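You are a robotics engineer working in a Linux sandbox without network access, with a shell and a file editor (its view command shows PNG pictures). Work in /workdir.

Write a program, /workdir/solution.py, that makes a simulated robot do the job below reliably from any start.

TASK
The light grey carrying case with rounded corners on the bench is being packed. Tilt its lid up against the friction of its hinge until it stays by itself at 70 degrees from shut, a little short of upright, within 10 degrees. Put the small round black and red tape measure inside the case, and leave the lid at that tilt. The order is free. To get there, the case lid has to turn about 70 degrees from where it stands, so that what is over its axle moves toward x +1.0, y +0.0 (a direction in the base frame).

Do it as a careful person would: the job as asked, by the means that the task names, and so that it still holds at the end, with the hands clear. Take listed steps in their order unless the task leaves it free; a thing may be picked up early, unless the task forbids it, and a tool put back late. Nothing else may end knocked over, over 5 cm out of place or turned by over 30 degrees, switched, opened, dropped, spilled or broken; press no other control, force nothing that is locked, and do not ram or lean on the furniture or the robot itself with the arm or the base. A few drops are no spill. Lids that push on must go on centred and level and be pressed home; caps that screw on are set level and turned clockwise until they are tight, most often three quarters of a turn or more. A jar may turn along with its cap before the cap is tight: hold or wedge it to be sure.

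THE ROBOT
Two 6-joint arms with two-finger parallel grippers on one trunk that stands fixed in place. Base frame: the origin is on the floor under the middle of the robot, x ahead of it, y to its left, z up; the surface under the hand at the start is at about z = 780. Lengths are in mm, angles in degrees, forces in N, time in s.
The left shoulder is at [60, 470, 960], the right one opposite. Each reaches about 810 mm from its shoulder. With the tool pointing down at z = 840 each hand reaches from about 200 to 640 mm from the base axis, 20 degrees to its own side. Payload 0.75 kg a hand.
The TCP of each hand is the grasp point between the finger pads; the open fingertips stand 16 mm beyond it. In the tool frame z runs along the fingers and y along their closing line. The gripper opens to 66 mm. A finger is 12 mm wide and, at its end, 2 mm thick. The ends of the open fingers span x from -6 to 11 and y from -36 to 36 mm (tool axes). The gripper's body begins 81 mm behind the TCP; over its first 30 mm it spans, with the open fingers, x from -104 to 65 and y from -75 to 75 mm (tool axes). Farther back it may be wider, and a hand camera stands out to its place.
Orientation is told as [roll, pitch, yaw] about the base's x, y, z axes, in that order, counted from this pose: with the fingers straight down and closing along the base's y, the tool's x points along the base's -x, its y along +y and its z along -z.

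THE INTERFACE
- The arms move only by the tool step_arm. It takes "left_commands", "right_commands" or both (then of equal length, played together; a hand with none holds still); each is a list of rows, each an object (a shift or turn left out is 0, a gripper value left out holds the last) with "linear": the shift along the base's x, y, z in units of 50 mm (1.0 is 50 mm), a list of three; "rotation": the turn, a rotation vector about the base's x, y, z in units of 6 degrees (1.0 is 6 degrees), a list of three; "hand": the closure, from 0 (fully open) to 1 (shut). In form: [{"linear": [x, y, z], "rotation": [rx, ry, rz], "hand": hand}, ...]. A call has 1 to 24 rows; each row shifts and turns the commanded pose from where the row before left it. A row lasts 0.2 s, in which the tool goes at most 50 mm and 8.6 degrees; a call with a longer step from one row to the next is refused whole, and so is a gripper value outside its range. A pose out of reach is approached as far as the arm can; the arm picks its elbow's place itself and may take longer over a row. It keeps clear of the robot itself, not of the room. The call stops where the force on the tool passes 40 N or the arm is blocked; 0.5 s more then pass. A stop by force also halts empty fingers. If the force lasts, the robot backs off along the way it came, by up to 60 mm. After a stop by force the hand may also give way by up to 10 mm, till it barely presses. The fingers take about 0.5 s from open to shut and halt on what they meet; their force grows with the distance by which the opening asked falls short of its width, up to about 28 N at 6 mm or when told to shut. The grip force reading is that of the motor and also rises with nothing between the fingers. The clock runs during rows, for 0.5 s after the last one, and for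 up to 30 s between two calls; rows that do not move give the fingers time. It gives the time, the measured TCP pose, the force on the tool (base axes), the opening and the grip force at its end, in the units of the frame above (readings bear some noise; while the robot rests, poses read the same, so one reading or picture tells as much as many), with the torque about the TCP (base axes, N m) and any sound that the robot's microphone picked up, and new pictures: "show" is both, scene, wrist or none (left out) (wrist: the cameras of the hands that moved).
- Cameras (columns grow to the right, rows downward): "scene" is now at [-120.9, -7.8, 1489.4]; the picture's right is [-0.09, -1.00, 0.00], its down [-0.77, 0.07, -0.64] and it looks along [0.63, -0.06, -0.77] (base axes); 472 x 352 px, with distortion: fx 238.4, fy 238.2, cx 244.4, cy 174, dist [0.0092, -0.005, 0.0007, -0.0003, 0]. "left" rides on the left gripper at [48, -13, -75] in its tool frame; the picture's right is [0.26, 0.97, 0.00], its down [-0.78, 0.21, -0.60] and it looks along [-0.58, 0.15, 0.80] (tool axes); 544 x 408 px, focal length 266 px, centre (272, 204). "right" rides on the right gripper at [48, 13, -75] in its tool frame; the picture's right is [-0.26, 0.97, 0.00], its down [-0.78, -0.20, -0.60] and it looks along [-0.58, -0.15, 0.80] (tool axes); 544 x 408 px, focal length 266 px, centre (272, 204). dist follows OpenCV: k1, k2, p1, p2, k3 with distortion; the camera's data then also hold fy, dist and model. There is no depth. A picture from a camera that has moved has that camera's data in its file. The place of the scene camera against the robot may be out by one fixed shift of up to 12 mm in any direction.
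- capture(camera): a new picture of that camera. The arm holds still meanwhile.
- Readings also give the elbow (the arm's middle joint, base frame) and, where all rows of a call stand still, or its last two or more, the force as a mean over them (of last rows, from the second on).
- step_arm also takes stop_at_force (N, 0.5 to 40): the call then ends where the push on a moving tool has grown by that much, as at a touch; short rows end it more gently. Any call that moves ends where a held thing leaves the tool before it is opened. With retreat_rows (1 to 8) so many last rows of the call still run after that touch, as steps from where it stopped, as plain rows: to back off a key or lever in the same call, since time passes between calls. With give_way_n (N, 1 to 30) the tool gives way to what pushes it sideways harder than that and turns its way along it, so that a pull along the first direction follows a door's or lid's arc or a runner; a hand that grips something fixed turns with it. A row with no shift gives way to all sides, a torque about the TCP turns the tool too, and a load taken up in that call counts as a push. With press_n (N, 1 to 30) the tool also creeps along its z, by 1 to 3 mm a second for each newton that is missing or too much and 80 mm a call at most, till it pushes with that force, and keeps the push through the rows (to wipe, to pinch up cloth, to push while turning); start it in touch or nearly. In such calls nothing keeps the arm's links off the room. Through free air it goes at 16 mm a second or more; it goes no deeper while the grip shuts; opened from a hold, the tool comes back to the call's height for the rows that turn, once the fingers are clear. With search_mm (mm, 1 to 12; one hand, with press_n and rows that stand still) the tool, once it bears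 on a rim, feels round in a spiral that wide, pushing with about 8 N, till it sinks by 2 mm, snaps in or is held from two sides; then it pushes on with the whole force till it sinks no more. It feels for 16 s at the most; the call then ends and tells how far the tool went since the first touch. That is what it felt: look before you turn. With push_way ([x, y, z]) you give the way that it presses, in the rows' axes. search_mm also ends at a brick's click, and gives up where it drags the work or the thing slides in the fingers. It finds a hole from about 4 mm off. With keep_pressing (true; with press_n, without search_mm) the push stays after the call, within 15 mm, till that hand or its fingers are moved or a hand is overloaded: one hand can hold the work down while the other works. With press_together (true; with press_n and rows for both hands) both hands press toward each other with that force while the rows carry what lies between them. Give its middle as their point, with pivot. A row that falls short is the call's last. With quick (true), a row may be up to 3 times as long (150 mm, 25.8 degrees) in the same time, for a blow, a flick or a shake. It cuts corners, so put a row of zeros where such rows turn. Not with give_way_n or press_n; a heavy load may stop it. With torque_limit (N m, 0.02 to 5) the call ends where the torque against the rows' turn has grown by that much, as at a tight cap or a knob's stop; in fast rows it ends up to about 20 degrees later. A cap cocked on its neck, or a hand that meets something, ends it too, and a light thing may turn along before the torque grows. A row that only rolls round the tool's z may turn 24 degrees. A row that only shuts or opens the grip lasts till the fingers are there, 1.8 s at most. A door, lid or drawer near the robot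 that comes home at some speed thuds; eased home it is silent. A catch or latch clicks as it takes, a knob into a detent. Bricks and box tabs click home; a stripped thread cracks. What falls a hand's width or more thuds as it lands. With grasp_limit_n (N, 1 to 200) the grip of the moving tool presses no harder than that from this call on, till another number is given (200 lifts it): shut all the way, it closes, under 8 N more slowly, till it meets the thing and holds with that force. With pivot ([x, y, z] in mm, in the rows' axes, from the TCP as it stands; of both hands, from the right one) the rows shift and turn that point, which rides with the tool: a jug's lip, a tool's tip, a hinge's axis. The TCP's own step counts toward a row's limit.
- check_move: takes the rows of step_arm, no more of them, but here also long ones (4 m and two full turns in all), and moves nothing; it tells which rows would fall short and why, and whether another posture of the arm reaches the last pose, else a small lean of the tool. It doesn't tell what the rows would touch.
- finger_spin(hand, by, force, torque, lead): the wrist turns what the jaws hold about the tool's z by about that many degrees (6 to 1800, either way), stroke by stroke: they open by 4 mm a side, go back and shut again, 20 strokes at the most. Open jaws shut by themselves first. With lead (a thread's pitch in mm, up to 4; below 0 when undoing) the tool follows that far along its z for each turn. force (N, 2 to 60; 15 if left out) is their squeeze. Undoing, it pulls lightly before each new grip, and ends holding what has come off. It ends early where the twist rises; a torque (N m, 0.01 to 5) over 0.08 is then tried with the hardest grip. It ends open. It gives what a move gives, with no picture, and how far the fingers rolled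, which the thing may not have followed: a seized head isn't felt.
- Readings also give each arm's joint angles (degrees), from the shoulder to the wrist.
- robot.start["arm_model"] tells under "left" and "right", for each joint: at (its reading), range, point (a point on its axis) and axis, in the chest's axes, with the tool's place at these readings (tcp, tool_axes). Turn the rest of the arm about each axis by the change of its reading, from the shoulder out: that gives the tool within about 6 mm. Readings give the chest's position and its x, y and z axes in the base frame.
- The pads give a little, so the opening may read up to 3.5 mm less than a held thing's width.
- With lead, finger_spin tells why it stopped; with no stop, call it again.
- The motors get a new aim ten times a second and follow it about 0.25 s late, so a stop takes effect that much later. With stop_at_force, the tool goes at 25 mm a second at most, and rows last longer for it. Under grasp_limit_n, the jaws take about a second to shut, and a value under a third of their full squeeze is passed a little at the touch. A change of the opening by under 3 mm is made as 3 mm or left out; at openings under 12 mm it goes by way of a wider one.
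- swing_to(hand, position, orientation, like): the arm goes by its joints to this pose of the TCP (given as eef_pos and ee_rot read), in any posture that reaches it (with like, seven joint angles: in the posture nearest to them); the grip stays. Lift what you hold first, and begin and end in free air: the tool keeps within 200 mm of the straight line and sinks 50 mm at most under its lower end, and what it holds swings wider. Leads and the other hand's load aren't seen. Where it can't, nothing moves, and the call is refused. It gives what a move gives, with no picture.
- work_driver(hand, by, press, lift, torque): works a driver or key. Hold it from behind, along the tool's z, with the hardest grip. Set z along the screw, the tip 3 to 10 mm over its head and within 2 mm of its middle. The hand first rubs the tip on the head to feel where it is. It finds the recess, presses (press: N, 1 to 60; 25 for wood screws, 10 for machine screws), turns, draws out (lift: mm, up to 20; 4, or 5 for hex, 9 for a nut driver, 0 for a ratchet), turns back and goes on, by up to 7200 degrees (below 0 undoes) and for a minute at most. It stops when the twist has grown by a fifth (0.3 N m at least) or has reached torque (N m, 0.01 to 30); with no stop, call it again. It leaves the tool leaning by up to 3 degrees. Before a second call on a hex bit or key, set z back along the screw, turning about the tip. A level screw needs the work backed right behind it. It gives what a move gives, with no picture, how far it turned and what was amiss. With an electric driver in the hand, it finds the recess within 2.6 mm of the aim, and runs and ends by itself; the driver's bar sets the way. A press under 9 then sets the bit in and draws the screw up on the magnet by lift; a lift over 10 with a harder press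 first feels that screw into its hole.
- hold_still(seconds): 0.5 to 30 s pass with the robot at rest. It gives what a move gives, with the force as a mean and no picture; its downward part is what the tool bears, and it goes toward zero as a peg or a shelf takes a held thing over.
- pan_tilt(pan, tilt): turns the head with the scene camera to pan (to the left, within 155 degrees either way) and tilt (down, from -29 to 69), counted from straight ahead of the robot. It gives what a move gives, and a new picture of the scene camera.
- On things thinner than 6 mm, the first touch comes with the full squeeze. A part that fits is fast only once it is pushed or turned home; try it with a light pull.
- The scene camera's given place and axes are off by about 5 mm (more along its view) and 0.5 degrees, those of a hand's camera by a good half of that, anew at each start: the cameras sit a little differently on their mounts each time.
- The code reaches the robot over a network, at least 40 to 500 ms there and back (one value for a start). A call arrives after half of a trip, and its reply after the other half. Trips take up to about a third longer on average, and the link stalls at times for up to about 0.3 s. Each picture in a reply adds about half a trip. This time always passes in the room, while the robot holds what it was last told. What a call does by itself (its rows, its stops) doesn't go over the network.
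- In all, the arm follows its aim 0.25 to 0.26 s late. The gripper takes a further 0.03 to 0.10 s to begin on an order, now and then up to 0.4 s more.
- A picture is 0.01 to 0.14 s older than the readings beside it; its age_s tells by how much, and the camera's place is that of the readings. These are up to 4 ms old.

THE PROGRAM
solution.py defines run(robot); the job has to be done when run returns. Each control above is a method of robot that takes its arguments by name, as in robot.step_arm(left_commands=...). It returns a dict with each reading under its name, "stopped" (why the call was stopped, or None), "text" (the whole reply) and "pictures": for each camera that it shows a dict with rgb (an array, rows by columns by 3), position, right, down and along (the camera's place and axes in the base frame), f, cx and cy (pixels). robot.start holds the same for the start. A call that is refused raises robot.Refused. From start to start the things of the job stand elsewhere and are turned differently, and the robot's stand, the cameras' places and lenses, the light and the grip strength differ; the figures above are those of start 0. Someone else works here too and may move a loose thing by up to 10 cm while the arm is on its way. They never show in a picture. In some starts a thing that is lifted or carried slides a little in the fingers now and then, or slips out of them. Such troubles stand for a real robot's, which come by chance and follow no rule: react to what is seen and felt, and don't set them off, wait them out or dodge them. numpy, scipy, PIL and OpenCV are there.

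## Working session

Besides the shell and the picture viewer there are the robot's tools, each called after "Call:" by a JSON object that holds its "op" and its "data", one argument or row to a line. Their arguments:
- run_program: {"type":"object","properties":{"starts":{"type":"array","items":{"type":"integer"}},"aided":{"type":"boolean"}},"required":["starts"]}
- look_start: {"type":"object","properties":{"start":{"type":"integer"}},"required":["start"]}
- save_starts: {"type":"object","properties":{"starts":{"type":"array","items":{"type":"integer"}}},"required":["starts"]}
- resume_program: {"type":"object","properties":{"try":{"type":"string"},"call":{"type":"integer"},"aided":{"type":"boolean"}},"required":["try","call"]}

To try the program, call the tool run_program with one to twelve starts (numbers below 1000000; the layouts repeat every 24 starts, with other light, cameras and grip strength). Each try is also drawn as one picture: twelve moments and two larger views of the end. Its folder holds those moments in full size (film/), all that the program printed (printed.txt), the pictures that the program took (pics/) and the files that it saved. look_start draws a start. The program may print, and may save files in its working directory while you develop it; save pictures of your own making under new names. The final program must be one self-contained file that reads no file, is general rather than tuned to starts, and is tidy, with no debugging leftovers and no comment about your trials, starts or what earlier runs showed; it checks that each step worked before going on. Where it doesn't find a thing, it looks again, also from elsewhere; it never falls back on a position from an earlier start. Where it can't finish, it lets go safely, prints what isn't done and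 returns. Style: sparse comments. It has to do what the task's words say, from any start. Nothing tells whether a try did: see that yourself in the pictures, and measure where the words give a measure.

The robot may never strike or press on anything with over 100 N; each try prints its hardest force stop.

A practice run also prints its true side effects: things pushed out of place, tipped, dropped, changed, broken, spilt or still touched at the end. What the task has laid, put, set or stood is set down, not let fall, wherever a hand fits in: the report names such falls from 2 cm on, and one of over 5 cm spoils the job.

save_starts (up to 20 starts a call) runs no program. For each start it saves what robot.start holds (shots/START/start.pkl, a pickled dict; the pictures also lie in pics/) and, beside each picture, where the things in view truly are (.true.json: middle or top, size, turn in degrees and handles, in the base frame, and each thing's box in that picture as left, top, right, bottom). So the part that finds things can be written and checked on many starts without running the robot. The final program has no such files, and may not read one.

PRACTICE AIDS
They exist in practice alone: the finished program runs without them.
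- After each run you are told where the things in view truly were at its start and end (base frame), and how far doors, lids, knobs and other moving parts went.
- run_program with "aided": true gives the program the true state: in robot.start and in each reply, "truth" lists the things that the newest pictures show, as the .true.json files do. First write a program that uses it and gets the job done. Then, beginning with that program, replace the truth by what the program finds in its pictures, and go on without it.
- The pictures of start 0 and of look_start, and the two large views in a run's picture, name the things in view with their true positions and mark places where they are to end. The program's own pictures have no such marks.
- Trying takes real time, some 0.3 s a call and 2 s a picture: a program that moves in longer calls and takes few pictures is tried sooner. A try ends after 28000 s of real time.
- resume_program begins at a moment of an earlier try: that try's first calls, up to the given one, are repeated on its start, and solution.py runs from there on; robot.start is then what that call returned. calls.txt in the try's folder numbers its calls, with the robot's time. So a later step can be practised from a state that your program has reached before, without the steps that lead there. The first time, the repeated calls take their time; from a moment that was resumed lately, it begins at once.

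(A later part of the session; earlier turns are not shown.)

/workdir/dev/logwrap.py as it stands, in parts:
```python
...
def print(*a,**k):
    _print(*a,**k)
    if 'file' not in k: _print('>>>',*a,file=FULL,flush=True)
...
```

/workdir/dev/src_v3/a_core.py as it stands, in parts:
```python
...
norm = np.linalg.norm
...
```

```bash
cd /workdir && cat src/b_tape.py src/c_arm.py src/d_plan.py
```

```text
# ---------------------------------------------------------------- the tape measure

TAPE_HALF, TAPE_WALL, TAPE_TOP, TAPE_RED = 34.5, 25.6, 30.8, 14.8
CLIP, CLIP_TURN = np.array([20.0, 7.0, 32.4]), 20.0
RED = np.array([1, -0.5, -0.5])


def tape_ring(half, z, n=64):
    """Points, tangents and outward normals of the rounded square outline."""
    def at(t):
        c, s = np.cos(t), np.sin(t)
        r = half * (np.abs(c) ** 2.57 + np.abs(s) ** 2.57) ** (-1 / 2.57)
        return np.stack([r * c, r * s, np.full(n, z)], -1)
    t = np.linspace(0, 2 * np.pi, n, endpoint=False)
    tangent = unit(at(t + 0.01) - at(t - 0.01))
    return at(t), tangent, np.cross(tangent, [0, 0, 1])


def tape_edges(eye, upright):
    """Edges seen from `eye` (z up), with the black side and its clip up or else the red side."""
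    wall, tangent, out = tape_ring(TAPE_HALF, TAPE_WALL)
    top = tape_ring(TAPE_HALF - 4.5, TAPE_TOP)[0]
    sight = unit(eye - wall)
    chamfer = (sight * unit(5 * out + [0, 0, 4.3])).sum(-1)
    side = (sight * out).sum(-1)
    outline = BRIGHTER if upright else ANY
    groups = [(wall, (chamfer > 0.1) & (side < -0.02), outline), (top, chamfer < 0, outline),
              (wall, side > 0.25, ANY), (top, chamfer > 0.25, ANY)]
    if not upright:
        groups.append((tape_ring(TAPE_HALF, TAPE_TOP - TAPE_RED)[0], side > 0.25, ANY))
    parts = [(ring[m], tangent[m], out[m], kind) for ring, m, kind in groups]
    turn = pose(turn=(0, 0, CLIP_TURN))
    for s in (-1, 1) if upright else ():
        for a, b, n, outward in (((-0.85, s, 1), (0.85, s, 1), 12, (0, s, 0)), ((s, -0.6, 1), (s, 0.6, 1), 5, (s, 0, 0))):
            parts.append(segment(apply(turn, CLIP * a), apply(turn, CLIP * b), n, apply(turn, outward), DARKER))
    return Edges(parts)


def refine_tape(view, guess, upright, shift, aim=1.0, turn=(1, 1, 6)):
    return refine(view, lambda eye: tape_edges(eye, upright), guess, (0, 0, TAPE_TOP), shift, aim, np.array(turn))


def two_coloured(view, tape, upright):
    """Share of the near wall's lower half that is red under a black top, or the other way round."""
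    wall, _, out = tape_ring(TAPE_HALF, 0.5 * TAPE_RED)
    near = (unit(apply(inv(tape), view.eye) - wall) * out).sum(1) > 0.15
    low, top = (view.project(apply(tape, X)) for X in (wall[near], tape_ring(24, TAPE_TOP)[0]))
    low, top = view.sample(low[view.sees(low)]) @ RED, view.sample(top) @ RED
    redder = low - np.median(top) if upright else np.quantile(top, 0.15) - low
    return (redder > 0.2).sum() / max(len(redder), 6)


def find_tape(view, middle, radius):
    """The tape measure's pose (None if unseen) within `radius` of a point of the surface under it, and if it is upright."""
    side = np.arange(-radius - 45, radius + 46, 3.0)
    cells = (grid_of(side, side, [0]) + middle).reshape(len(side), len(side), 3)
    uv = view.project(cells + [0, 0, TAPE_TOP - 2])
    colours = np.where(view.sees(uv)[..., None], view.sample(uv), np.nan)
    cells, nudges = cells[15:-15, 15:-15].reshape(-1, 3), grid_of(np.arange(-8, 9, 2.0), np.arange(-8, 9, 2.0), [0])
    found = []
    for upright, shade, least in ((True, colours[..., 1], 0.08), (False, -colours @ RED, 0.2)):
        score = np.zeros_like(shade)
        for angle in np.radians(np.arange(0, 360, 15)):
            inner, outer = (np.roll(shade, np.rint([r * np.cos(angle), r * np.sin(angle)]).astype(int), (0, 1)) for r in (9, 14))
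            score += np.nan_to_num(np.clip(outer - inner, -0.3, 0.35) + 0.25 * np.clip(shade - inner, 0, 0.8)) / 24
        score = score[15:-15, 15:-15].ravel()
        for k in best_apart(cells, np.where(score > least, score, -np.inf), 30, 6):
            turns = [pose(cells[k], (0, 0, yaw)) for yaw in range(0, 180, 6)]
            scores = np.array([edge_scores(view, tape_edges(apply(inv(T), view.eye), upright), T, nudges, 1.5) for T in turns])
            for n in best_apart(nudges, scores.max(0), 9, 3):
                tape, fit = refine_tape(view, shifted(turns[scores[:, n].argmax()], nudges[n]), upright, 3, 0.5)
                colour = two_coloured(view, tape, upright)
                if fit.seen.mean() > 0.6 and fit.share() > 0.55 and colour > 0.3:
                    found.append((fit.share() + 0.3 * colour, tape, upright))
    return max(found, key=lambda f: f[0])[1:] if found else (None, None)

# ---------------------------------------------------------------- the arms

JOINTS = [0, 1, 3, 4, 5, 6]
PLAY = np.array([0.18, 1.0, 0.4, 0.15, 0.25, 0.15])  # how far friction lets each joint trail its command, degrees
WRIST = np.array([0, 0, -199.7])
EASY, LONGEST = 574.0, 594.0  # from the shoulder to the wrist


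class Strain(Trouble):
    """A stop by force with the arm nearly straight, where the joints' friction alone can read that high."""


def again_on_strain(move):
    def guarded(*args, **options):
        try:
            move(*args, **options)
        except Strain:
            move(*args, **options)
    return guarded


class Arm:
    """One arm: its kinematics, its commanded pose and its camera."""

    def __init__(self, robot, side):
        self.robot, self.side, self.reply = robot, side, robot.start
        model = robot.start["arm_model"][side]
        chest = pose(robot.start["chest position"])
        chest[:3, :3] = np.array(robot.start["chest axes"]).T
        self.axes = unit(np.array(model["axis"])[JOINTS]) @ chest[:3, :3].T
        self.pivots = apply(chest, np.array(model["point"])[JOINTS])
        self.zero = np.array(model["at"])[JOINTS]
        self.limits = np.array(model["range"])[JOINTS]
        self.home = pose(model["tcp"])
        self.home[:3, :3] = Rotation.from_matrix(np.array(model["tool_axes"]).T).as_matrix()
        self.home = chest @ self.home
        self.skew, self.shift = np.zeros(6), np.zeros(3)
        self.command, self.way_out = self.read, []
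        self.closure = 1 - self.width / (2 * JAW)
        self.slack = np.c_[np.zeros(6), PLAY]
        self.doubt = np.array([np.diag([0.5, 0.15]) ** 2] * 6)
        self.mount = inv(self.read) @ View(robot.start["pictures"][side]).frame

    @property
    def read(self):
        return tool_pose(self.reply[self.side + "_eef_pos"], self.reply[self.side + "_ee_rot"])

    @property
    def pose(self):
        """The tool's pose with the wrist's known errors taken out."""
        return shifted(self.chain(self.solve(self.read)[0] + self.skew)[0], self.shift)

    @property
    def joints(self):
        return np.array(self.reply[self.side + "_joint angles"])[JOINTS]

    @property
    def width(self):
        return self.reply[self.side + "_width"]

    def chain(self, q):
        """The tool's pose and every joint's axis and pivot at the angles q."""
        T, axes, pivots = np.eye(4), [], []
        for axis, pivot, angle in zip(self.axes, self.pivots, q - self.zero):
            axes.append(T[:3, :3] @ axis)
            pivots.append(apply(T, pivot))
            turn = pose(turn=axis * angle)
            turn[:3, 3] = pivot - turn[:3, :3] @ pivot
            T = T @ turn
        return T @ self.home, np.array(axes), np.array(pivots)

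    def solve(self, goal, q=None):
        """Joint angles near q for this pose, and how far (mm) they fall short of it."""
        q = self.joints if q is None else np.array(q, float)
        for _ in range(40):
            T, axes, pivots = self.chain(q)
            error = np.r_[goal[:3, 3] - T[:3, 3], 3 * turn_between(T, goal)]
            if norm(error) < 0.02:
                break
            J = np.r_[np.radians(np.cross(axes, T[:3, 3] - pivots)).T, 3 * axes.T]
            step = np.linalg.solve(J.T @ J + 0.003 * np.eye(6), J.T @ error)
            q = np.clip(q + step * min(1, 20 / np.abs(step).max()), *self.limits.T)
        return q, norm(error)

    def joints_for(self, goal, q):
        q, short = self.solve(shifted(goal, -self.shift), q + self.skew)
        return q - self.skew, short

    def correct(self, turn):
        """Takes in that the hand is truly turned by this much more, as an error of the wrist's joints."""
        before, axes = self.pose, self.chain(self.joints + self.skew)[1][3:]
        self.skew[3:] += np.linalg.solve(axes @ axes.T + 0.01 * np.eye(3), axes @ turn)
        self.shift += before[:3, 3] - self.pose[:3, 3]
        return self.pose @ inv(before)

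    def stretch(self, goal, shifts=0.0):
        """Distance from the shoulder to the wrist at this pose."""
        return norm(apply(goal, WRIST) + shifts - self.shift - self.pivots[1], axis=-1)

    def reaches(self, *goals):
        q = self.joints
        for goal in goals:
            q, short = self.joints_for(goal, q)
            if short > 1 or self.stretch(goal) > LONGEST:
                return False
        return True

    def play(self, rows):
        for first in range(0, len(rows), 24):
            batch = rows[first:first + 24]
            self.reply = self.robot.step_arm(**{self.side + "_commands": batch})
            why = self.reply["stopped"] or ("out of reach" if "out of reach" in self.reply["text"] else "")
            if why:
                self.command = self.read
                kind = Strain if "force" in why and self.stretch(self.pose) > EASY - 15 else Trouble
                raise kind(f"the {self.side} arm: {why}")
            for row in batch:
                at = self.command[:3, 3] + 50 * np.array(row["linear"])
                self.command = pose(turn=6 * np.array(row["rotation"])) @ self.command
                self.command[:3, 3] = at

    def row(self, shift=(0, 0, 0), turn=(0, 0, 0)):
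        return {"linear": [float(v) / 50 for v in shift], "rotation": [float(v) / 6 for v in turn],
                "hand": float(np.clip(self.closure, 0, 1))}

    def follow(self, poses, speed):
        """Commands straight moves through the poses; speed in mm a row."""
        rows, last = [], self.command
        for goal in poses:
            shift, turn = goal[:3, 3] - last[:3, 3], turn_between(last, goal)
            n = int(np.ceil(max(norm(shift) / speed, norm(turn) / min(7.0, speed), 1)))
            rows += [self.row(shift / n, turn / n)] * n
            last = goal
        self.play(rows + [self.row()])

    def aim(self, q, last):
        """The command that brings the joints from `last` to q against their friction."""
        sag, play = self.slack.T
        return self.chain(q - sag + play * np.clip((q - last) / 0.1, -1, 1))[0]

    def learn(self, before, way):
        """Updates each joint's sag and play from how far it trails after a free move."""
        q = self.solve(self.read)[0]
        trail = q - self.solve(self.command)[0]
        for j in range(6):
            self.doubt[j] += np.diag([0.003 + 0.0005 * norm(q - before) ** 2, 0.0003])
            if abs(way[j]) > 0.1 and (q[j] - before[j]) * np.sign(way[j]) > 0.1:
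                h = np.array([1, -np.sign(way[j])])
                gain = self.doubt[j] @ h / (h @ self.doubt[j] @ h + 0.01)
                self.slack[j] += gain * np.clip(trail[j] - h @ self.slack[j], -1.5, 1.5)
                self.doubt[j] -= np.outer(gain, h @ self.doubt[j])

    @again_on_strain
    def go(self, goal, speed=30.0, within=None, tries=4, free=True):
        """Moves straight to the goal, then corrects till the reading is `within` so many mm of it."""
        for _ in range(tries if within else 1):
            start, before = self.pose, self.solve(self.read)[0]
            n = int(np.ceil(max(norm(goal[:3, 3] - start[:3, 3]) / speed, norm(turn_between(start, goal)) / 6, 1)))
            q, commands = before, []
            for k in range(1, n + 1):
                last, q = q, self.joints_for(blend(start, goal, k / n), q)[0]
                commands.append(self.aim(q, last))
            self.follow(commands, np.clip(1.5 * speed, 12.0, 45.0))
            if free:
                self.learn(before, q - last)
            if within and norm(self.pose[:3, 3] - goal[:3, 3]) < within:
                break

    @again_on_strain
    def ease_back(self, by, press=0.0):
        """Draws the fingertips back with the wrist alone, which moves more finely than the arm. press: mm down a step."""
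        start = inv(self.pose)
        for _ in range(5):
            to_go = by - (apply(start @ self.pose, TIP) - TIP)[0]
            if to_go < 0.5:
                break
            turn = np.degrees(min(to_go, 6) / norm(TIP - WRIST))
            self.follow([shifted(self.command @ pose(WRIST, (0, turn, 0)) @ pose(-WRIST), (0, 0, -press))], 3)

    @again_on_strain
    def sink(self, by):
        self.follow([shifted(self.command, (0, 0, -by))], 3)

    def leave(self):
        """Goes out through the poses in way_out, trying each twice at most."""
        for goal in self.way_out:
            for speed in (15, 8):
                try:
                    self.go(goal, speed)
                    break
                except Trouble as trouble:
                    print("On the way out:", trouble)
        self.way_out = []

    @again_on_strain
    def grip(self, closure):
        self.closure = closure
        self.play([self.row()] * 4)

    def calibrate(self, pic):
        mount = calibrate_camera(pic, self.mount)
        if mount is not None:
            self.mount = mount
        return mount is not None

    def look(self):
        view = View(self.robot.capture(camera=self.side)["pictures"][self.side], self.pose @ self.mount)
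        view.blind = finger_mask(view, self.pose, self.width)
        return view



# ---------------------------------------------------------------- room for the hand in and round the case

FINGER = np.concatenate([np.linspace((-1.5, 36, 16), (-26, 65, -53), 6), np.linspace((8, 36, 16), (24, 66, -58), 6)])
PALM = np.array([(-26, 75, -81), (26, 75, -81), (36, 25, -80), (46, 25, -77), (56, 25, -79), (65, 30, -81),
                 (-65, 25, -81), (-104, 25, -81), (-104, 25, -150)])
PALM = np.concatenate([PALM, PALM * [1, -1, 1]])
HAND = np.concatenate([FINGER, FINGER * [1, -1, 1], PALM])
TAPE = np.concatenate([tape_ring(TAPE_HALF - 1.5, 0, 16)[0], tape_ring(TAPE_HALF, TAPE_WALL, 16)[0]])
CONTENTS_TOP = FLOOR + 36
BACK_OUT = 6.0


def gap(beside, above):
    return np.hypot(np.maximum(beside, 0), np.maximum(above, 0)) + np.minimum(np.maximum(beside, above), 0)


def room(X, angle):
    """Distance of these points (the case's frame) from the walls and the lid."""
    out, in_lid = outside_by(X), apply(inv(lid_frame(angle)), X)
    thickness = np.interp(X[..., 2], [FLOOR, RIM], [20, WALL + 1])
    return np.minimum(gap(np.maximum(out, -thickness - out), X[..., 2] - RIM),
                      gap(outside_by(in_lid), np.abs(in_lid[..., 2] - 106) - 18))


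def hover_over(down, share=1.0):
    """The tool's pose (the case's frame) this share of the way from `down` to clear over the rim."""
    return shifted(down, share * np.array([-8, 0, RIM + 16])) @ pose(TIP, (0, -7 * share, 0)) @ pose(-TIP)


def set_on(spot, tool, held):
    """The tool's pose, turned like `tool`, that rests the held tape measure on this spot."""
    tape = apply(tool @ held, TAPE)
    return shifted(tool, spot - np.r_[tape.mean(0)[:2], tape[:, 2].min()])


def backed_out(tool, by=BACK_OUT):
    return shifted(tool, by * unit(tool[:3, 0] * [1, 1, 0]))


def best_place(arm, case, angle, taken, held, yaws=range(-90, 1, 15)):
    """The spot on the floor, the tool's pose (the case's frame) and its yaw with the most room to set the tape measure down."""
    spots = grid_of(np.arange(-54, 55, 3.0), np.arange(-102, 103, 3.0), [FLOOR])
    things = cKDTree(np.r_[taken[:, :2], [[999, 999]]])
    spots = spots[things.query(spots[:, :2])[0] > TAPE_HALF + 4]
    best, best_score = None, -np.inf
    # No roll: jaws that lean sideways jam on it as it settles.
    for pitch, yaw in grid_of(np.arange(-24, 1, 2), yaws):
        tool = set_on(np.zeros(3), tool_pose((0, 0, 0), (0, pitch, yaw)), held)
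        stretch = np.maximum(*(arm.stretch(case @ T, spots @ case[:3, :3].T) for T in (tool, hover_over(tool))))
        near = stretch < LONGEST
        if not near.any():
            continue
        X = spots[near, None] + np.r_[apply(tool @ held, TAPE), apply(tool, HAND), apply(backed_out(tool), HAND),
                                      apply(hover_over(tool), PALM)]
        low = X[0, :, 2] < CONTENTS_TOP + 10
        clear = np.minimum(room(X, angle).min(1), gap(things.query(X[:, low, :2])[0], X[:, low, 2] - CONTENTS_TOP).min(1))
        tilt = np.degrees(np.arccos(min(abs((tool @ held)[2, 2]), 1)))
        score = np.minimum(clear, 10 + 0.3 * (clear - 10)) - 0.3 * np.maximum(stretch[near] - EASY, 0) - 0.15 * tilt
        k = score.argmax()
        if clear[k] > 2 and score[k] > best_score:
            best, best_score = (spots[near][k], shifted(tool, spots[near][k]), yaw), score[k]
    if best is None:
        raise Trouble("no free place in the case is within reach")
    return best
```

```bash
cd /workdir && cat src/e_job.py
```

```text
# ---------------------------------------------------------------- the job

GOAL, NEAR_ENOUGH = 70.0, 6.5
HOOK = np.array([-1.4, 0, 16])
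# The fingertips' way under the lip: angle about the hinge, distance from it, and the hand's pitch.
LIFT = ((0, 222, -60), (3, 219, -62), (7, 216, -70), (12, 212, -78), (20, 207, -78), (30, 202, -75), (45, 202, -70),
        (58, 202, -66), (66, 202, -64), (GOAL + 4, 202, -62))
GRIP_HEIGHT, GRIP_LEAN = 12.0, -8.0
CARRY_HEIGHT = RIM + 60


def levelled(case):
    return pose(apply(case, (0, 0, RIM)) - (0, 0, RIM), (0, 0, yaw_of(case)))


def at_lid(case, yaw, angle, radius, pitch, height=-6.7, side=0.0):
    """The tool's pose with its fingertips `radius` from the hinge and `height` over the plane of a lid at this angle."""
    return case @ tool_pose(apply(lid_frame(angle), HINGE + [-radius, side, height]), (0, pitch, yaw)) @ pose(-HOOK)


def at_tape(tape, back, height):
    """The tool's pose with its fingertips behind the tape measure's middle and over its underside."""
    return tape @ tool_pose((-back, 0, height), (0, GRIP_LEAN, 0)) @ pose(-TIP)


class Job:
    def __init__(self, robot):
        self.robot = robot
        self.left, self.right = Arm(robot, "left"), Arm(robot, "right")
        self.scene = self.case = self.taken = self.upright = self.held = self.picked_from = None
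        self.angle, self.packed, self.tries_with_hold = 0.0, False, 0

    @property
    def lid_set(self):
        return abs(self.angle - GOAL) <= NEAR_ENOUGH

    def park(self, arm):
        side = 1 if arm is self.left else -1
        goal = tool_pose((300, 400 * side, 1150), (0, 0, -15 * side))
        if norm(arm.pose[:3, 3] - goal[:3, 3]) > 100:
            arm.go(goal)

    def prepare(self, arm):
        """Takes the arm out of the head's view and finds how its camera sits."""
        self.park(arm)
        if arm.calibrate(self.robot.start["pictures"][arm.side]):
            return
        for pitch in (-15, -35, 10):
            arm.go(tool_pose(arm.pose[:3, 3], (0, pitch, 0)))
            if arm.calibrate(self.robot.capture(camera=arm.side)["pictures"][arm.side]):
                return

    def survey(self):
        """Finds the case and its lid's angle with the head's camera."""
        for pan, tilt in ((0, 48), (-14, 42), (14, 54), (-28, 50)):
            self.scene = View(self.robot.pan_tilt(pan=pan, tilt=tilt)["pictures"]["scene"])
            found = []
            for angle in (0.0, GOAL):
                case, fit = find_case(self.scene, angle)
                for _ in range(2):
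                    angle, score = lid_angle(self.scene, case)
                    case, fit = refine_case(self.scene, levelled(case), angle, 5, 0.5)
                note("survey", case[:3, 3], yaw_of(case), angle, score, fit.share())
                if fit.share() > 0.5:
                    found.append((score + fit.share(), levelled(case), angle))
            if found:
                _, self.case, self.angle = max(found, key=lambda f: f[0])
                return
        raise Trouble("the case is not to be seen")

    def see_case(self, arm, view, shift, aim=1.0, trust=1.0):
        """Finds the case in a hand's picture. As it stands level, it also shows how the hand is truly turned."""
        case, fit = refine_case(view, self.case, self.angle, shift, aim, (0, 0, 0.5), trust)
        note("case", case[:3, 3], turn_between(self.case, case), fit.share(), fit.seen.sum(), arm.skew[3:])
        if fit.share() < 0.55:
            raise Trouble("the case is not where it was")
        fix = arm.correct(turn_between(case, self.case))
        view.frame, self.case = fix @ view.frame, levelled(fix @ case)

    def see_lid(self, view):
        shares = {angle: refine_case(view, self.case, angle, 1.5, 0.5)[1].share() for angle in self.angle + np.arange(-6, 7, 1.5)}
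        self.angle = max(shares, key=shares.get)
        note("lid", self.angle, [round(float(f), 2) for f in shares.values()])

    # ------------------------------------------------------------ the lid

    def face_lid(self, arm, yaw):
        arm.go(at_lid(self.case, yaw, 0, 312, -40, 70))
        arm.way_out = [self.case @ tool_pose((-190, -5 * yaw, 300), (0, -30, yaw))]
        self.see_case(arm, arm.look(), 10, 3.5)

    def lift_lid(self):
        """Hooks the lid under its lip and tilts it up."""
        path = LIFT[sum(step[0] < self.angle - 6 for step in LIFT[1:]):]
        ways = [(arm, yaw) for arm, yaw in ((self.right, 12), (self.right, 25), (self.left, -12), (self.left, -25))
                if arm.reaches(*(at_lid(self.case, yaw, *step) for step in path))]
        if not ways:
            raise Trouble("the lid is out of reach")
        arm, yaw = ways[0]
        self.face_lid(arm, yaw)
        clear = arm.way_out
        arm.way_out = [at_lid(self.case, yaw, path[0][0], 290, path[0][2])] + clear
        if self.angle == 0:
            for radius, speed, within, shift in ((277, 30, None, 4), (242, 15, 1.5, 2), (234, 6, 1.5, 2)):
                arm.go(at_lid(self.case, yaw, 0, radius, -60), speed, within)
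                self.see_case(arm, arm.look(), shift, shift / 3)
                note("hook", apply(inv(self.case) @ arm.pose, HOOK))
        else:
            arm.go(arm.way_out[0])
        arm.grip(0.92)
        for angle, radius, pitch in path:
            arm.go(at_lid(self.case, yaw, angle, radius, pitch), 4 if angle < 15 else 10, free=False)
            arm.way_out = [at_lid(self.case, yaw, min(angle, 58), 227 if angle > 60 else 280, -62, -20)] + clear

    def lower_lid(self):
        """Takes the lid by its right wall and draws it forward."""
        arm = self.right

        def at_wall(angle, depth):
            return at_lid(self.case, 0, angle, 160, -70, depth, WALL / 2 - CASE_HALF[1])

        if not arm.reaches(at_wall(self.angle, 15), at_wall(GOAL, -50)):
            raise Trouble("the lid is out of reach")
        self.face_lid(arm, 12)
        arm.way_out.insert(0, at_wall(GOAL, -50))
        arm.go(at_wall(GOAL, -50))
        arm.go(at_wall(self.angle, -25), 15, 2.5)
        arm.go(at_wall(self.angle, 15), 8, free=False)
        arm.grip(1)
        try:
            for angle in np.linspace(self.angle, GOAL - 2, 5)[1:]:
                arm.go(at_wall(angle, 15), 6, free=False)
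        finally:
            arm.grip(0)

    # ------------------------------------------------------------ the tape measure

    def inspect(self):
        """Looks into the open case: is the tape measure there, and where is there room?"""
        arm, views, self.packed = self.left, [], False
        for at, yaw, shift in (((-115, 188, 220), -50, 10), ((-64, 112, 168), -70, 3)):
            arm.way_out = [arm.pose] if views else []
            arm.go(self.case @ tool_pose(at, (0, -10, yaw)))
            view = arm.look()
            self.see_case(arm, view, shift, shift / 3)
            if not views:
                self.see_lid(view)
                self.see_case(arm, view, 2)
            views.append((view, self.case))
            tape, _ = find_tape(view, apply(self.case, (0, 0, FLOOR)), 130)
            self.packed = tape is not None and outside_by((inv(self.case) @ tape)[:3, 3]) < -TAPE_HALF
            if self.packed or not self.lid_set:
                return
        self.taken = np.concatenate(contents(views))
        note("contents", [len(c) for c in contents(views)])

    def spot_tape(self):
        """The tape measure's pose on the bench or on the case's rim, as the left hand sees it."""
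        seen, _ = find_tape(self.scene, np.array([400, 100, BENCH]), 280)
        places = [] if seen is None else [(*seen[:2, 3], BENCH)]
        places += [(390, 160, BENCH), apply(self.case, (-70, 130, RIM))]
        places += [(x, y, BENCH) for x, y in ((380, 280), (340, 30), (510, 220), (480, 350), (330, -90))]
        self.left.way_out = []
        for place in np.array(places):
            self.left.go(tool_pose(place + (-60, 60, 170), (0, 0, -45)))
            tape, self.upright = find_tape(self.left.look(), place, 140)
            note("spot", place, None if tape is None else tape[:3, 3])
            if tape is not None:
                return tape
        raise Trouble("the tape measure is not to be seen")

    def best_side(self, tape):
        """The turn of the tape measure's frame that makes x the best way for the fingers to slide onto it."""
        choices = []
        for turn in range(0, 360, 15):
            turned = tape @ pose(turn=(0, 0, turn))
            poses = [at_tape(turned, 34, 110), at_tape(turned, 34, GRIP_HEIGHT), at_tape(turned, 3, GRIP_HEIGHT)]
            twist = abs(wrap(yaw_of(turned) + 30))
            clear = min(room(apply(inv(self.case) @ T, HAND), self.angle).min() for T in poses)
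            if twist < 120 and clear > 2 and self.left.reaches(*poses):
                off_narrow = abs(wrap(turn - 90, 180))
                choices.append((min(clear, 12) - 0.03 * twist - 0.1 * off_narrow, turn))
        if not choices:
            raise Trouble("the fingers find no room at the tape measure")
        note("side", max(choices), yaw_of(tape))
        return pose(turn=(0, 0, max(choices)[1]))

    def see_tape(self, tape, shift, view=None, turn=(1, 1, 6)):
        view = view or self.left.look()
        for wider in (1, 3):
            found, fit = refine_tape(view, tape, self.upright, wider * shift, 0.7, wider * np.array(turn))
            note("tape", found[:3, 3], "tip", apply(inv(found @ self.side) @ self.left.pose, TIP), turn_between(at_tape(np.eye(4), 0, 0), inv(found @ self.side) @ self.left.pose), fit.share())
            if fit.share() > 0.6:
                return found
        raise Trouble("the tape measure is not where it was")

    def pick(self):
        """The tape measure is as wide as the jaws open, so they come down behind its middle and slide onto it."""
        arm = self.left
        tape = self.spot_tape()
        side = self.side = self.best_side(tape)
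        arm.go(at_tape(tape @ side, 25, 110))
        arm.way_out = [at_tape(tape @ side, 30, CARRY_HEIGHT)]
        tape = self.see_tape(tape, 6)
        for back, height, speed, within in ((34, 45, 15, 1.5), (34, GRIP_HEIGHT, 8, 1.5), (22, GRIP_HEIGHT, 4, 1.0)):
            arm.go(at_tape(tape @ side, back, height), speed, within, 3)
            tape = self.see_tape(tape, 2.5)
        on_bench = tape[2, 3] < self.case[2, 3] + RIM / 2
        for back in (8, 6) if on_bench else (10,):
            arm.go(at_tape(tape @ side, back, GRIP_HEIGHT), 4)
            tape = self.see_tape(tape, 3)
        arm.grip(1)
        self.held, self.tries_with_hold = inv(arm.pose) @ tape, 0
        if on_bench or self.picked_from is None:
            self.picked_from = tape @ side
        self.carry(shifted(arm.pose, (0, 0, 20)), 8)
        self.see_held()
        self.carry(shifted(arm.pose, (0, 0, self.case[2, 3] + CARRY_HEIGHT - arm.pose[2, 3])))
        arm.way_out = []

    def check_hold(self):
        if self.left.width < 50:
            self.held = None

    def carry(self, goal, speed=20.0, **options):
        self.left.go(goal, speed, **options)
        self.check_hold()
        if self.held is None:
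            raise Trouble("the tape measure is not in the hand")

    def see_held(self):
        """Finds how the tape measure sits in the hand; gives the picture with it masked."""
        arm = self.left
        view = arm.look()
        tape = self.see_tape(arm.pose @ self.held, 4, view, (6, 6, 6))
        self.held = inv(arm.pose) @ tape
        outline = view.project(apply(tape, TAPE * [1.15, 1.15, 1.3]))
        cv2.fillConvexPoly(view.blind, cv2.convexHull(outline.astype(np.int32)), 1)
        return view

    def put_in(self):
        arm = self.left
        self.tries_with_hold += 1
        spot, down, yaw = best_place(arm, self.case, self.angle, self.taken, self.held)
        gate = self.case @ shifted(hover_over(down), np.array([-120, 190, CARRY_HEIGHT]) - hover_over(down)[:3, 3])
        self.carry(gate)
        self.see_case(arm, self.see_held(), 4, 1, 15)
        arm.way_out = [gate]
        self.carry(self.case @ hover_over(set_on(spot, down, self.held)))
        self.see_case(arm, self.see_held(), 3, 0.7, 20)
        spot, down, _ = best_place(arm, self.case, self.angle, self.taken, self.held, yaw + np.array([-7, 0, 7]))
        note("place", spot, Rotation.from_matrix(down[:3, :3] @ np.diag([-1, 1, -1])).as_euler("xyz", degrees=True), arm.stretch(self.case @ down))
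        self.carry(self.case @ hover_over(down), 10)
        arm.way_out = [self.case @ hover_over(down, 1.2), gate]
        self.carry(self.case @ hover_over(down, 0.42), 10, within=2.5, tries=2)
        self.see_held()
        down = set_on(spot, down, self.held)
        self.carry(self.case @ hover_over(down, 0.12), 8, within=2.5, tries=2)
        self.set_down(self.case @ down)
        arm.way_out = [self.case @ hover_over(backed_out(down), share) for share in (0.5, 1.2)] + [gate]

    def set_down(self, down):
        """Rests the tape measure on what is under the tool's pose `down`, lets go and checks that it stays there."""
        arm = self.left
        self.carry(shifted(down, (0, 0, -2)), 4, free=False)
        note("down", arm.pose[:3, 3] - down[:3, 3])
        if arm.pose[2, 3] > down[2, 3] + 3:
            arm.sink(min(arm.pose[2, 3] - down[2, 3], 10))
            note("down", arm.pose[:3, 3] - down[:3, 3])
        if arm.pose[2, 3] > down[2, 3] + 10:
            raise Trouble("something is in the way under the hand")
        tape, held, self.held = arm.pose @ self.held, self.held, None
        arm.grip(0)
        for press in (0, 6, 9, 12):
            arm.ease_back(BACK_OUT, press)
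            arm.go(shifted(backed_out(down), (0, 0, 18)), 6, within=5, tries=2)
            view = arm.look()
            stays, sticks = (refine_tape(view, guess, self.upright, 3, 0.7, (5, 5, 5)) for guess in (tape, arm.pose @ held))
            note("stays", stays[1].share(), apply(inv(stays[0] @ self.side) @ arm.pose, TIP), "sticks", sticks[1].share(), apply(inv(sticks[0] @ self.side) @ arm.pose, TIP))
            found, fit = max(stays, sticks, key=lambda f: f[1].share())
            if fit.share() < 0.6 or found[2, 3] < tape[2, 3] + 7:
                return
            held = inv(arm.pose) @ found
            arm.go(shifted(down, (0, 0, -4)), 4, free=False)
        arm.grip(1)
        self.held = held
        raise Trouble("the tape measure sticks between the fingers")

    def put_back(self):
        """Returns the tape measure to where it was taken from."""
        arm = self.left
        down = set_on(self.picked_from[:3, 3], at_tape(self.picked_from, 0, 0), self.held)
        above = shifted(down, (0, 0, CARRY_HEIGHT - 25))
        self.carry(above)
        arm.way_out = [backed_out(above)]
        self.carry(shifted(down, (0, 0, 15)), 12, within=3, tries=2)
        self.set_down(down)

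    def withdraw(self):
        """Takes the hands clear; an empty one opens and goes to rest."""
        for arm in (self.right, self.left):
            self.check_hold()
            if arm is self.left and self.held is None and arm.width > 50 and arm.closure > 0.5:
                arm.grip(0)
            arm.leave()
            self.check_hold()
            if arm is self.right or self.held is None:
                if arm.closure > 0.1:
                    arm.grip(0)
                self.park(arm)

    def advance(self):
        """Looks how things stand and does the next step; True once nothing is left to do."""
        self.survey()
        if self.held is not None:
            self.put_in() if self.lid_set and self.tries_with_hold < 2 else self.put_back()
            return False
        if abs(self.angle - GOAL) < 2 * NEAR_ENOUGH:
            self.inspect()
        if not self.lid_set:
            self.withdraw()
            self.lift_lid() if self.angle < GOAL else self.lower_lid()
        elif not self.packed:
            self.pick()
            self.put_in()
        else:
            return True
        return False


def run(robot):
    job = Job(robot)

    def attempt(step, *args):
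        try:
            return step(*args)
        except (Trouble, robot.Refused) as trouble:
            print("Trouble:", trouble)

    for arm in (job.left, job.right):
        attempt(job.prepare, arm)
    for _ in range(9):
        done = attempt(job.advance)
        attempt(job.withdraw)
        if done:
            print(f"Done: the tape measure is in the case and the lid stands at {job.angle:.0f} degrees.")
            return
    if job.held is not None:
        attempt(job.put_back)
        attempt(job.withdraw)
    if not job.lid_set:
        print(f"Not done: the lid was last seen at {job.angle:.0f} degrees.")
    if not job.packed:
        print("Not done: the tape measure was not seen in the case.")
```

```bash
cd /workdir && ls runs/030_start4 runs/030_start4/pics | head -60; cat runs/030_start4/printed.txt | head -40; cat dev/w.sh; cat dev/logwrap.py; cat dev/fresh.py; cat dev/x8.py
```

```text
runs/030_start4:
calls.txt
film
film.png
full.txt
log.pkl
pics
printed.txt
solution.py

runs/030_start4/pics:
039_scene.json
039_scene.png
042_left.json
042_left.png
045_left.json
045_left.png
048_left.json
048_left.png
051_left.json
051_left.png
054_left.json
054_left.png
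057_left.json
057_left.png
061_left.json
061_left.png
064_left.json
064_left.png
066_left.json
066_left.png
070_left.json
070_left.png
073_left.json
073_left.png
076_left.json
076_left.png
081_left.json
081_left.png
090_left.json
090_left.png
097_scene.json
097_scene.png
100_left.json
100_left.png
Done: the tape measure is in the case and the lid stands at 71 degrees.
#!/bin/sh
# width history of a run from call $2 on
awk -v n=$2 '{k=substr($1,2,length($1)-2)+0; if(k>=n) print}' runs/$1/full.txt | sed 's/\[.stop.*//; s/None//g; s/ q \[.*\]//; s/ F \[[^]]*\]//' | grep -v "survey\|case\|lid" | cut -c1-${3:-110}

# ---- development only
import pickle
np.set_printoptions(precision=1,suppress=True,linewidth=200)
LOG=[];TRUTH={};FULL=open('full.txt','w')
def note(*a):
    t=' '.join(str(round(float(x),2)) if isinstance(x,(float,np.floating)) else str(x) for x in a)
    print('[%d]'%(len(LOG)-1),t,file=FULL,flush=True)
_print=print
def print(*a,**k):
    _print(*a,**k)
    if 'file' not in k: _print('>>>',*a,file=FULL,flush=True)
class Logged:
    def __init__(s,r):
        s.old=pickle.load(open(REPLAY[0],'rb'))[:REPLAY[1]+1] if 'REPLAY' in globals() else []
        s.r=r;s.start=s.old[0][1] if s.old else r.start;s.Refused=r.Refused;LOG.append(('start',s.start));s.upd(s.start)
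    def upd(s,r):
        for t in r.get('truth') or []:
            if 'centre' not in t: continue
            o=TRUTH.get(t['name']);TRUTH[t['name']]=t
            if t['name'] in('tape measure','grey carrying case','case lid'):
                key=lambda t:(t.get('centre'),t.get('yaw'),t.get('tilt'),t.get('now'))
                if o is None or key(o)!=key(t): note('   TRUE',t['name'],*key(t))
    def __getattr__(s,n):
        def f(**k):
            if len(LOG)<len(s.old):
                (n0,k0),L=s.old[len(LOG)]
                if n0!=n or repr(k0)!=repr(k): note('DIVERGED',n0,n)
            else: L=getattr(s.r,n)(**k)
            LOG.append(((n,k),L))
            for side in('left','right'):
                if side+'_commands' in k or k.get('hand')==side:
                    note('    t',L.get('time'),side[0],L.get(side+'_eef_pos'),L.get(side+'_ee_rot'),'F',L.get(side+'_contact_force'),'w',L.get(side+'_width'),L.get(side+'_grip_force'),'q',[round(L[side+'_joint angles'][i]) for i in JOINTS],L['stopped'] or '',[l for l in L['text'].split('\n') if not l.startswith(('left_','right_','time','chest','head','left joints','right joints'))] or '')
            s.upd(L)
            return L
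        return f
_run=run
def run(robot):
    try: _run(Logged(robot))
    finally: pickle.dump(LOG,open('log.pkl','wb'))
import pickle as _p
_init=Job.__init__
def _new(self,robot):
    now=robot.r.start
    robot.start=_p.load(open('/workdir/runs/%s/log.pkl'%FRESH,'rb'))[0][1]
    _init(self,robot)
    for arm in (self.left,self.right):
        arm.reply=now;arm.command=arm.read;arm.closure=1-arm.width/(2*JAW)
Job.__init__=_new
FRESH='025_start4'
_bp=best_place
def best_place(arm,case,angle,taken,held,*a):
    spot,down,yaw=_bp(arm,case,angle,taken,held,*a)
    return spot,set_on(spot,pose(turn=(-9,0,0))@down,held),yaw
```

```bash
cd /workdir && python3 - <<'E'
import json,glob
import numpy as np
for s in range(24):
    f=sorted(glob.glob(f'shots/{s}/**/*scene*.true.json',recursive=True))
    d=json.load(open(f[0]))
    if s==0: print(json.dumps(d)[:2500])
    out=[]
    things = d if isinstance(d,list) else d.get('things',d)
    for t in things:
        out.append((t['name'][:14], [round(v) for v in (t.get('middle') or t.get('top'))[:2]], round(t.get('turn',0) or 0)))
    print(s,out)
E
```

```text
{"time_s": 0.0, "things": [{"name": "case lid", "centre": [492.0, -90.0, 894.0], "handles": [[380.0, -90.0, 875.0]], "moves": "turns", "axis": [0.0, 1.0, 0.0], "pivot": [604.0, -90.0, 868.0], "now": -0.0, "shut_open": [0.0, 105.0], "box": [206, 122, 298, 173]}, {"name": "tape measure", "centre": [337.0, 144.0, 795.0], "size": [68.0, 66.0, 31.0], "yaw": -155.0, "tilt": 0, "foot_top_z": [780.0, 811.0], "box": [176, 189, 199, 211]}, {"name": "regulator lead", "centre": [370.0, 407.0, 782.0], "corners": [[429.0, 383.0, 784.0], [429.0, 383.0, 784.0], [355.0, 459.0, 782.0], [341.0, 416.0, 782.0]], "top_z": 784.0, "box": [96, 186, 124, 208]}, {"name": "receiver module", "centre":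 [371.0, 368.0, 784.0], "size": [39.0, 16.0, 9.0], "yaw": 120.0, "tilt": 0, "foot_top_z": [780.0, 789.0], "box": [118, 194, 130, 203]}, {"name": "antistatic bag", "centre": [431.0, 540.0, 786.0], "size": [216.0, 157.0, 8.0], "yaw": 180.0, "tilt": 0, "foot_top_z": [782.0, 790.0], "box": [64, 167, 95, 215]}, {"name": "antistatic bag", "centre": [460.0, 497.0, 788.0], "size": [148.0, 146.0, 11.0], "yaw": 180.0, "tilt": 3, "foot_top_z": [778.0, 799.0], "box": [73, 167, 113, 197]}, {"name": "grey carrying case", "centre": [483.0, -90.0, 824.0], "size": [231.0, 309.0, 88.0], "yaw": 0.0, "tilt": 0, "foot_top_z": [780.0, 868.0], "box": [208, 164, 297, 185]}, {"name": "voltage regulator", "centre": [447.0, 376.0, 784.0], "size": [36.0, 14.0, 8.0], "yaw": 160.0, "tilt": 0, "foot_top_z": [780.0, 788.0], "box": [122, 177, 130, 187]}, {"name": "receiver lead", "centre": [365.0, 302.0, 782.0], "corners": [[356.0, 246.0, 782.0], [393.0, 341.0, 783.0], [381.0, 350.0, 784.0], [343.0, 278.0, 782.0]], "top_z": 784.0, "box": [129, 193, 160, 205]}]}Traceback (most recent call last):
  File "<stdin>", line 10, in <module>
TypeError: 'NoneType' object is not subscriptable
```

```bash
cd /workdir && python3 - <<'E'
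import json,glob
import numpy as np
import matplotlib
E
python3 - <<'E'
import json,glob
import numpy as np
for s in range(24):
    T={}
    for f in sorted(glob.glob(f'/workdir/shots/{s}/**/*.true.json',recursive=True)):
        d=json.load(open(f))
        for t in d['things']:
            T[(t['name'],tuple(t.get('centre',())))]=t
    tape=[t for t in T.values() if t['name']=='tape measure'][0]
    case=[t for t in T.values() if t['name']=='grey carrying case']
    c=np.array(tape['centre'])
    print(s,'tape',c,tape['yaw'],'case',case[0]['centre'] if case else None,case[0]['yaw'] if case else None)
    for t in T.values():
        if t['name'] in('tape measure','grey carrying case','case lid'): continue
        if 'corners' in t:
            P=np.array(t['corners']); d=np.linalg.norm(P[:,:2]-c[:2],axis=1).min()
            if d<170: print('     ',t['name'],(P[:,:2]-c[:2]).round().tolist(),t.get('top_z'))
        else:
            p=np.array(t['centre']);d=np.linalg.norm(p[:2]-c[:2])
            if d<190: print('     ',t['name'],(p[:2]-c[:2]).round(),t.get('size'),t.get('yaw'))
E
```

```text
0 tape [337. 144. 795.] -155.0 case [483.0, -90.0, 824.0] 0.0
      receiver lead [[19.0, 102.0], [56.0, 197.0], [44.0, 206.0], [6.0, 134.0]] 784.0
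1 tape [392. 182. 795.] 168.0 case None None
      receiver lead [[14.0, 114.0], [51.0, 209.0], [39.0, 218.0], [1.0, 146.0]] 784.0
2 tape [394. 144. 796.] 116.0 case [483.0, -90.0, 824.0] 0.0
      receiver lead [[-38.0, 102.0], [-1.0, 197.0], [-13.0, 206.0], [-51.0, 134.0]] 784.0
3 tape [345. 135. 795.] -148.0 case [483.0, -90.0, 824.0] 0.0
      receiver lead [[11.0, 111.0], [48.0, 206.0], [36.0, 216.0], [-2.0, 144.0]] 784.0
4 tape [359. 186. 796.] 129.0 case [483.0, -40.0, 824.0] 0.0
      battery strap [[12.0, 29.0], [22.0, 41.0], [-52.0, 93.0], [-63.0, 81.0]] 783.0
5 tape [382. 128. 795.] 111.0 case [483.0, -90.0, 824.0] 0.0
      receiver lead [[-26.0, 118.0], [11.0, 213.0], [-1.0, 222.0], [-39.0, 150.0]] 784.0
6 tape [421. 126. 796.] -76.0 case [483.0, -90.0, 824.0] 0.0
      receiver lead [[-65.0, 120.0], [-28.0, 215.0], [-40.0, 224.0], [-78.0, 152.0]] 784.0
7 tape [398. 186. 795.] -126.0 case None None
      receiver lead [[-42.0, 110.0], [-5.0, 205.0], [-17.0, 214.0], [-55.0, 142.0]] 784.0
      three-way socket wrench [ 41. 180.] [81.0, 93.0, 15.0] 112.0
      silver hex driver [64. 98.] [170.0, 19.0, 19.0] -14.0
8 tape [375. 141. 796.] 115.0 case [483.0, -90.0, 824.0] 0.0
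      receiver lead [[-19.0, 105.0], [18.0, 200.0], [6.0, 210.0], [-32.0, 138.0]] 784.0
9 tape [366. 154. 796.] 175.0 case [483.0, -90.0, 824.0] 0.0
      receiver lead [[-10.0, 92.0], [27.0, 187.0], [15.0, 196.0], [-23.0, 124.0]] 784.0
10 tape [365. 139. 796.] 13.0 case [483.0, -90.0, 824.0] 0.0
      receiver lead [[-9.0, 107.0], [28.0, 202.0], [16.0, 211.0], [-22.0, 139.0]] 784.0
11 tape [436. 166. 795.] -92.0 case None None
      battery strap [[-15.0, 49.0], [-5.0, 61.0], [-80.0, 113.0], [-90.0, 101.0]] 783.0
12 tape [367. 156. 796.] 2.0 case [483.0, -90.0, 824.0] 0.0
      receiver lead [[-11.0, 90.0], [26.0, 185.0], [14.0, 195.0], [-24.0, 123.0]] 784.0
13 tape [389. 169. 795.] -12.0 case [483.0, -40.0, 824.0] 0.0
      receiver lead [[-33.0, 127.0], [4.0, 222.0], [-8.0, 231.0], [-46.0, 159.0]] 784.0
      silver hex driver [ 73. 115.] [170.0, 19.0, 19.0] -14.0
14 tape [354. 175. 795.] -63.0 case None None
      receiver lead [[2.0, 121.0], [39.0, 216.0], [27.0, 226.0], [-11.0, 154.0]] 784.0
      silver hex driver [108. 110.] [170.0, 19.0, 19.0] -14.0
15 tape [386. 143. 796.] 28.0 case [483.0, -90.0, 824.0] 0.0
      receiver lead [[-30.0, 103.0], [7.0, 198.0], [-5.0, 207.0], [-43.0, 135.0]] 784.0
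16 tape [357. 126. 795.] 158.0 case [483.0, -90.0, 824.0] 0.0
      receiver lead [[-1.0, 120.0], [36.0, 215.0], [24.0, 225.0], [-14.0, 153.0]] 784.0
17 tape [364. 172. 795.] 154.0 case None None
      receiver lead [[-8.0, 124.0], [29.0, 219.0], [17.0, 229.0], [-21.0, 157.0]] 784.0
      silver hex driver [ 98. 113.] [170.0, 19.0, 19.0] -14.0
      servo lead [[92.0, 136.0], [115.0, 215.0], [103.0, 223.0], [92.0, 136.0]] 782.0
      battery strap [[7.0, 43.0], [17.0, 55.0], [-58.0, 107.0], [-68.0, 95.0]] 783.0
18 tape [420. 126. 796.] -85.0 case [483.0, -90.0, 824.0] 0.0
      receiver lead [[-64.0, 120.0], [-27.0, 215.0], [-39.0, 224.0], [-77.0, 152.0]] 784.0
19 tape [343. 191. 795.] -44.0 case [483.0, -40.0, 824.0] 0.0
      battery strap [[28.0, 24.0], [38.0, 36.0], [-37.0, 88.0], [-47.0, 76.0]] 783.0
20 tape [343. 195. 795.] 17.0 case None None
      receiver lead [[13.0, 101.0], [50.0, 196.0], [38.0, 206.0], [0.0, 134.0]] 784.0
      silver hex driver [119.  90.] [170.0, 19.0, 19.0] -14.0
21 tape [412. 174. 795.] 40.0 case None None
      battery strap [[-41.0, 41.0], [-31.0, 53.0], [-106.0, 105.0], [-116.0, 93.0]] 783.0
22 tape [342. 137. 795.] 35.0 case [483.0, -90.0, 824.0] 0.0
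      receiver lead [[14.0, 109.0], [51.0, 204.0], [39.0, 214.0], [1.0, 142.0]] 784.0
23 tape [356. 176. 795.] -73.0 case [483.0, -40.0, 824.0] 0.0
      receiver lead [[0.0, 120.0], [37.0, 215.0], [25.0, 224.0], [-13.0, 152.0]] 784.0
      silver hex driver [106. 108.] [170.0, 19.0, 19.0] -14.0Traceback (most recent call last):
  File "<stdin>", line 3, in <module>
ModuleNotFoundError: No module named 'matplotlib'
```

```bash
cd /workdir && python3 - <<'E'
from PIL import Image
import glob
fs=['runs/030_start4/pics/042_left.png','runs/030_start4/pics/048_left.png','runs/030_start4/pics/051_left.png','runs/030_start4/pics/054_left.png','runs/030_start4/pics/057_left.png','runs/030_start4/pics/061_left.png','runs/030_start4/pics/064_left.png','runs/030_start4/pics/066_left.png','runs/030_start4/pics/070_left.png']
W=Image.new('RGB',(544*3,408*3))
for i,f in enumerate(fs):
    W.paste(Image.open(f).convert('RGB'),(544*(i%3),408*(i//3)))
W.save('dev/v.png')
E
dev/w.sh 030_start4 0 170 | head -70
```

```text
[0]    TRUE tape measure [359.0, 186.0, 796.0] 129.0 1 
[2]     t 80.3 l [388.0, 151.6, 987.7] [-0.2, -9.1, -51.0] w 65.9 0.1  
[4]     t 85.8 l [439.7, 77.4, 940.5] [3.0, -6.2, -76.2] w 65.9 0.2  
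[5] contents [323, 54]
[6]     t 92.2 l [299.8, 241.8, 958.5] [4.1, 1.8, -51.2] w 65.9 0.1  
[7] spot [357.7 183.6 780. ] [364.6 192.8 777.7]
[7] side (np.float64(9.913903350871138), 270) 129.54
[8]     t 98.0 l [345.0, 176.1, 905.6] [4.9, -11.8, 32.1] w 65.9 0.0  
[9] tape [363.7 192.  776.7] tip [-25.7   3.8 108.3] [ 1.5  0.1 -0.5] 0.92
[10]     t 100.7 l [337.4, 173.2, 842.4] [4.5, -11.9, 32.3] w 65.9 0.0  
[11]     t 102.0 l [341.1, 167.9, 841.6] [3.3, -11.9, 32.4] w 65.9 0.1  
[12] tape [363.4 192.8 776.5] tip [-34.   -1.2  44.7] [ 0.2 -0.2  0.3] 0.99
[13]     t 104.6 l [340.8, 167.8, 808.7] [2.6, -11.8, 32.0] w 65.9 0.1  
[14] tape [363.8 192.5 778.2] tip [-33.8  -1.1  10.6] [-0.2  0.   0.5] 0.96
[15]     t 107.1 l [347.7, 175.3, 808.2] [3.1, -11.7, 31.9] w 65.9 0.1  
[16]     t 108.3 l [349.4, 177.6, 808.4] [3.2, -11.7, 31.0] w 65.9 0.1  
[17]     t 109.6 l [347.9, 177.6, 809.4] [3.4, -11.6, 31.4] w 65.9 0.0  
[18] tape [363.4 192.8 776.4] tip [-21.9   1.7  12.8] [ 0.3 -0.  -0.6] 0.96
[19]     t 112.3 l [358.5, 184.8, 810.4] [3.1, -11.4, 31.8] w 65.9 0.1  
[19]    TRUE tape measure [360.0, 187.0, 796.0] 130.0 1 
[20] tape [364.6 193.8 777.1] tip [-10.6   0.2  13.1] [-0.1  0.1 -1.1] 0.97
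[21]     t 114.5 l [361.4, 187.3, 810.2] [3.0, -11.4, 32.8] w 65.9 0.0  
[21]    TRUE tape measure [363.0, 190.0, 796.0] 131.0 0 
[22] tape [367.3 196.2 777. ] tip [-10.4   0.1  13. ] [-0.1 -0.1 -0.9] 0.95
[23]     t 117.0 l [361.8, 187.4, 810.0] [3.0, -11.4, 32.9] w 65.3 18.8  
[24]     t 118.8 l [360.4, 188.7, 827.4] [3.2, -11.3, 33.0] w 65.3 19.3  
[24]    TRUE tape measure [361.0, 191.0, 813.0] 131.0 0 
[25]    TRUE tape measure [362.0, 191.0, 813.0] 131.0 0 
[25] tape [365.8 197.5 794.3] tip [-10.3   0.   12.8] [-0.6  0.1 -1.3] 0.85
[26]     t 121.5 l [361.2, 189.6, 926.4] [3.2, -11.7, 33.8] w 65.3 19.2  
[26]    TRUE tape measure [362.0, 192.0, 912.0] 131.0 0 
[27]     t 125.0 l [385.5, 153.9, 925.0] [-3.8, -20.8, -4.8] w 65.3 19.2  
[27]    TRUE tape measure [393.0, 150.0, 915.0] 90.0 14 
[28] tape [399.2 152.5 896.1] tip [-10.3   0.1  12.9] [-0.1 -0.1 -1.2] 0.91
[29]     t 128.3 l [452.8, 36.9, 915.7] [-3.3, -21.1, -4.7] w 63.4 19.8  
[29]    TRUE tape measure [464.0, 34.0, 905.0] 89.0 11 
[30] tape [467.6  34.  885.5] tip [-14.    0.1  13.1] [ 0.1 -5.1 -0.7] 0.92
[30] place [-33.  66.   6.] [ -9.2 -11.9   1.9] 548.47
[31]     t 131.0 l [447.6, 32.6, 919.5] [-3.4, -20.9, -4.0] w 63.4 19.3  
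[31]    TRUE tape measure [459.0, 29.0, 909.0] 90.0 10 
[32]     t 133.7 l [456.8, 33.4, 861.2] [-4.0, -17.3, -5.2] w 63.4 19.3  
[32]    TRUE tape measure [468.0, 30.0, 850.0] 89.0 9 
[33]     t 134.9 l [453.0, 30.9, 860.3] [-4.0, -17.2, -5.2] w 63.4 20.2  
[33]    TRUE tape measure [464.0, 27.0, 849.0] 89.0 9 
[34] tape [467.2  27.9 829.4] tip [-14.6  -0.1  13.6] [-0.1 -4.9 -0.4] 0.94
[35]     t 137.9 l [455.6, 32.7, 829.7] [-4.3, -15.0, -5.7] w 63.4 19.2  
[35]    TRUE tape measure [467.0, 29.0, 818.0] 89.0 9 
[36]     t 139.8 l [456.1, 32.6, 818.3] [-4.4, -14.0, -5.7] w 63.4 19.0  
[36]    TRUE tape measure [467.0, 28.0, 807.0] 89.0 9 
[36] down [-0.2  0.2  1.6]
[37]     t 141.5 l [457.0, 32.1, 816.4] [-4.2, -13.8, -5.6] w 65.9 0.1  
[37]    TRUE tape measure [468.0, 28.0, 801.0] 89.0 0 
[38]     t 142.9 l [452.7, 32.1, 815.4] [-4.3, -12.5, -5.5] w 65.9 0.0  
[39]     t 144.1 l [452.6, 32.2, 815.3] [-4.3, -12.5, -5.5] w 65.9 0.0  
[40]     t 145.4 l [450.3, 32.4, 814.8] [-4.2, -11.8, -5.9] w 65.9 0.1  
[41]     t 147.6 l [449.9, 32.5, 831.7] [-3.8, -13.6, -5.7] w 65.9 0.0  
[42] stays 0.9 [-21.6  -0.   32.6] sticks 0.64 [-9.4 -1.3 21.3]
[43]     t 150.0 l [446.7, 33.0, 869.2] [-3.6, -17.3, -5.2] w 65.9 0.0  
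[44]     t 152.0 l [440.8, 30.9, 945.4] [-3.9, -22.7, -4.0] w 65.9 0.0  
[45]     t 155.1 l [383.7, 153.0, 930.4] [-3.9, -21.1, -5.0] w 65.9 0.0  
[46]     t 158.6 l [294.5, 400.3, 1157.8] [3.1, 0.2, -19.3] w 65.9 0.1  
[48]     t 170.8 l [384.2, 149.8, 984.4] [3.3, -5.7, -56.3] w 65.9 0.1  
[50]     t 177.6 l [292.4, 399.9, 1160.6] [3.8, 0.6, -18.7] w 65.9 0.1  
```

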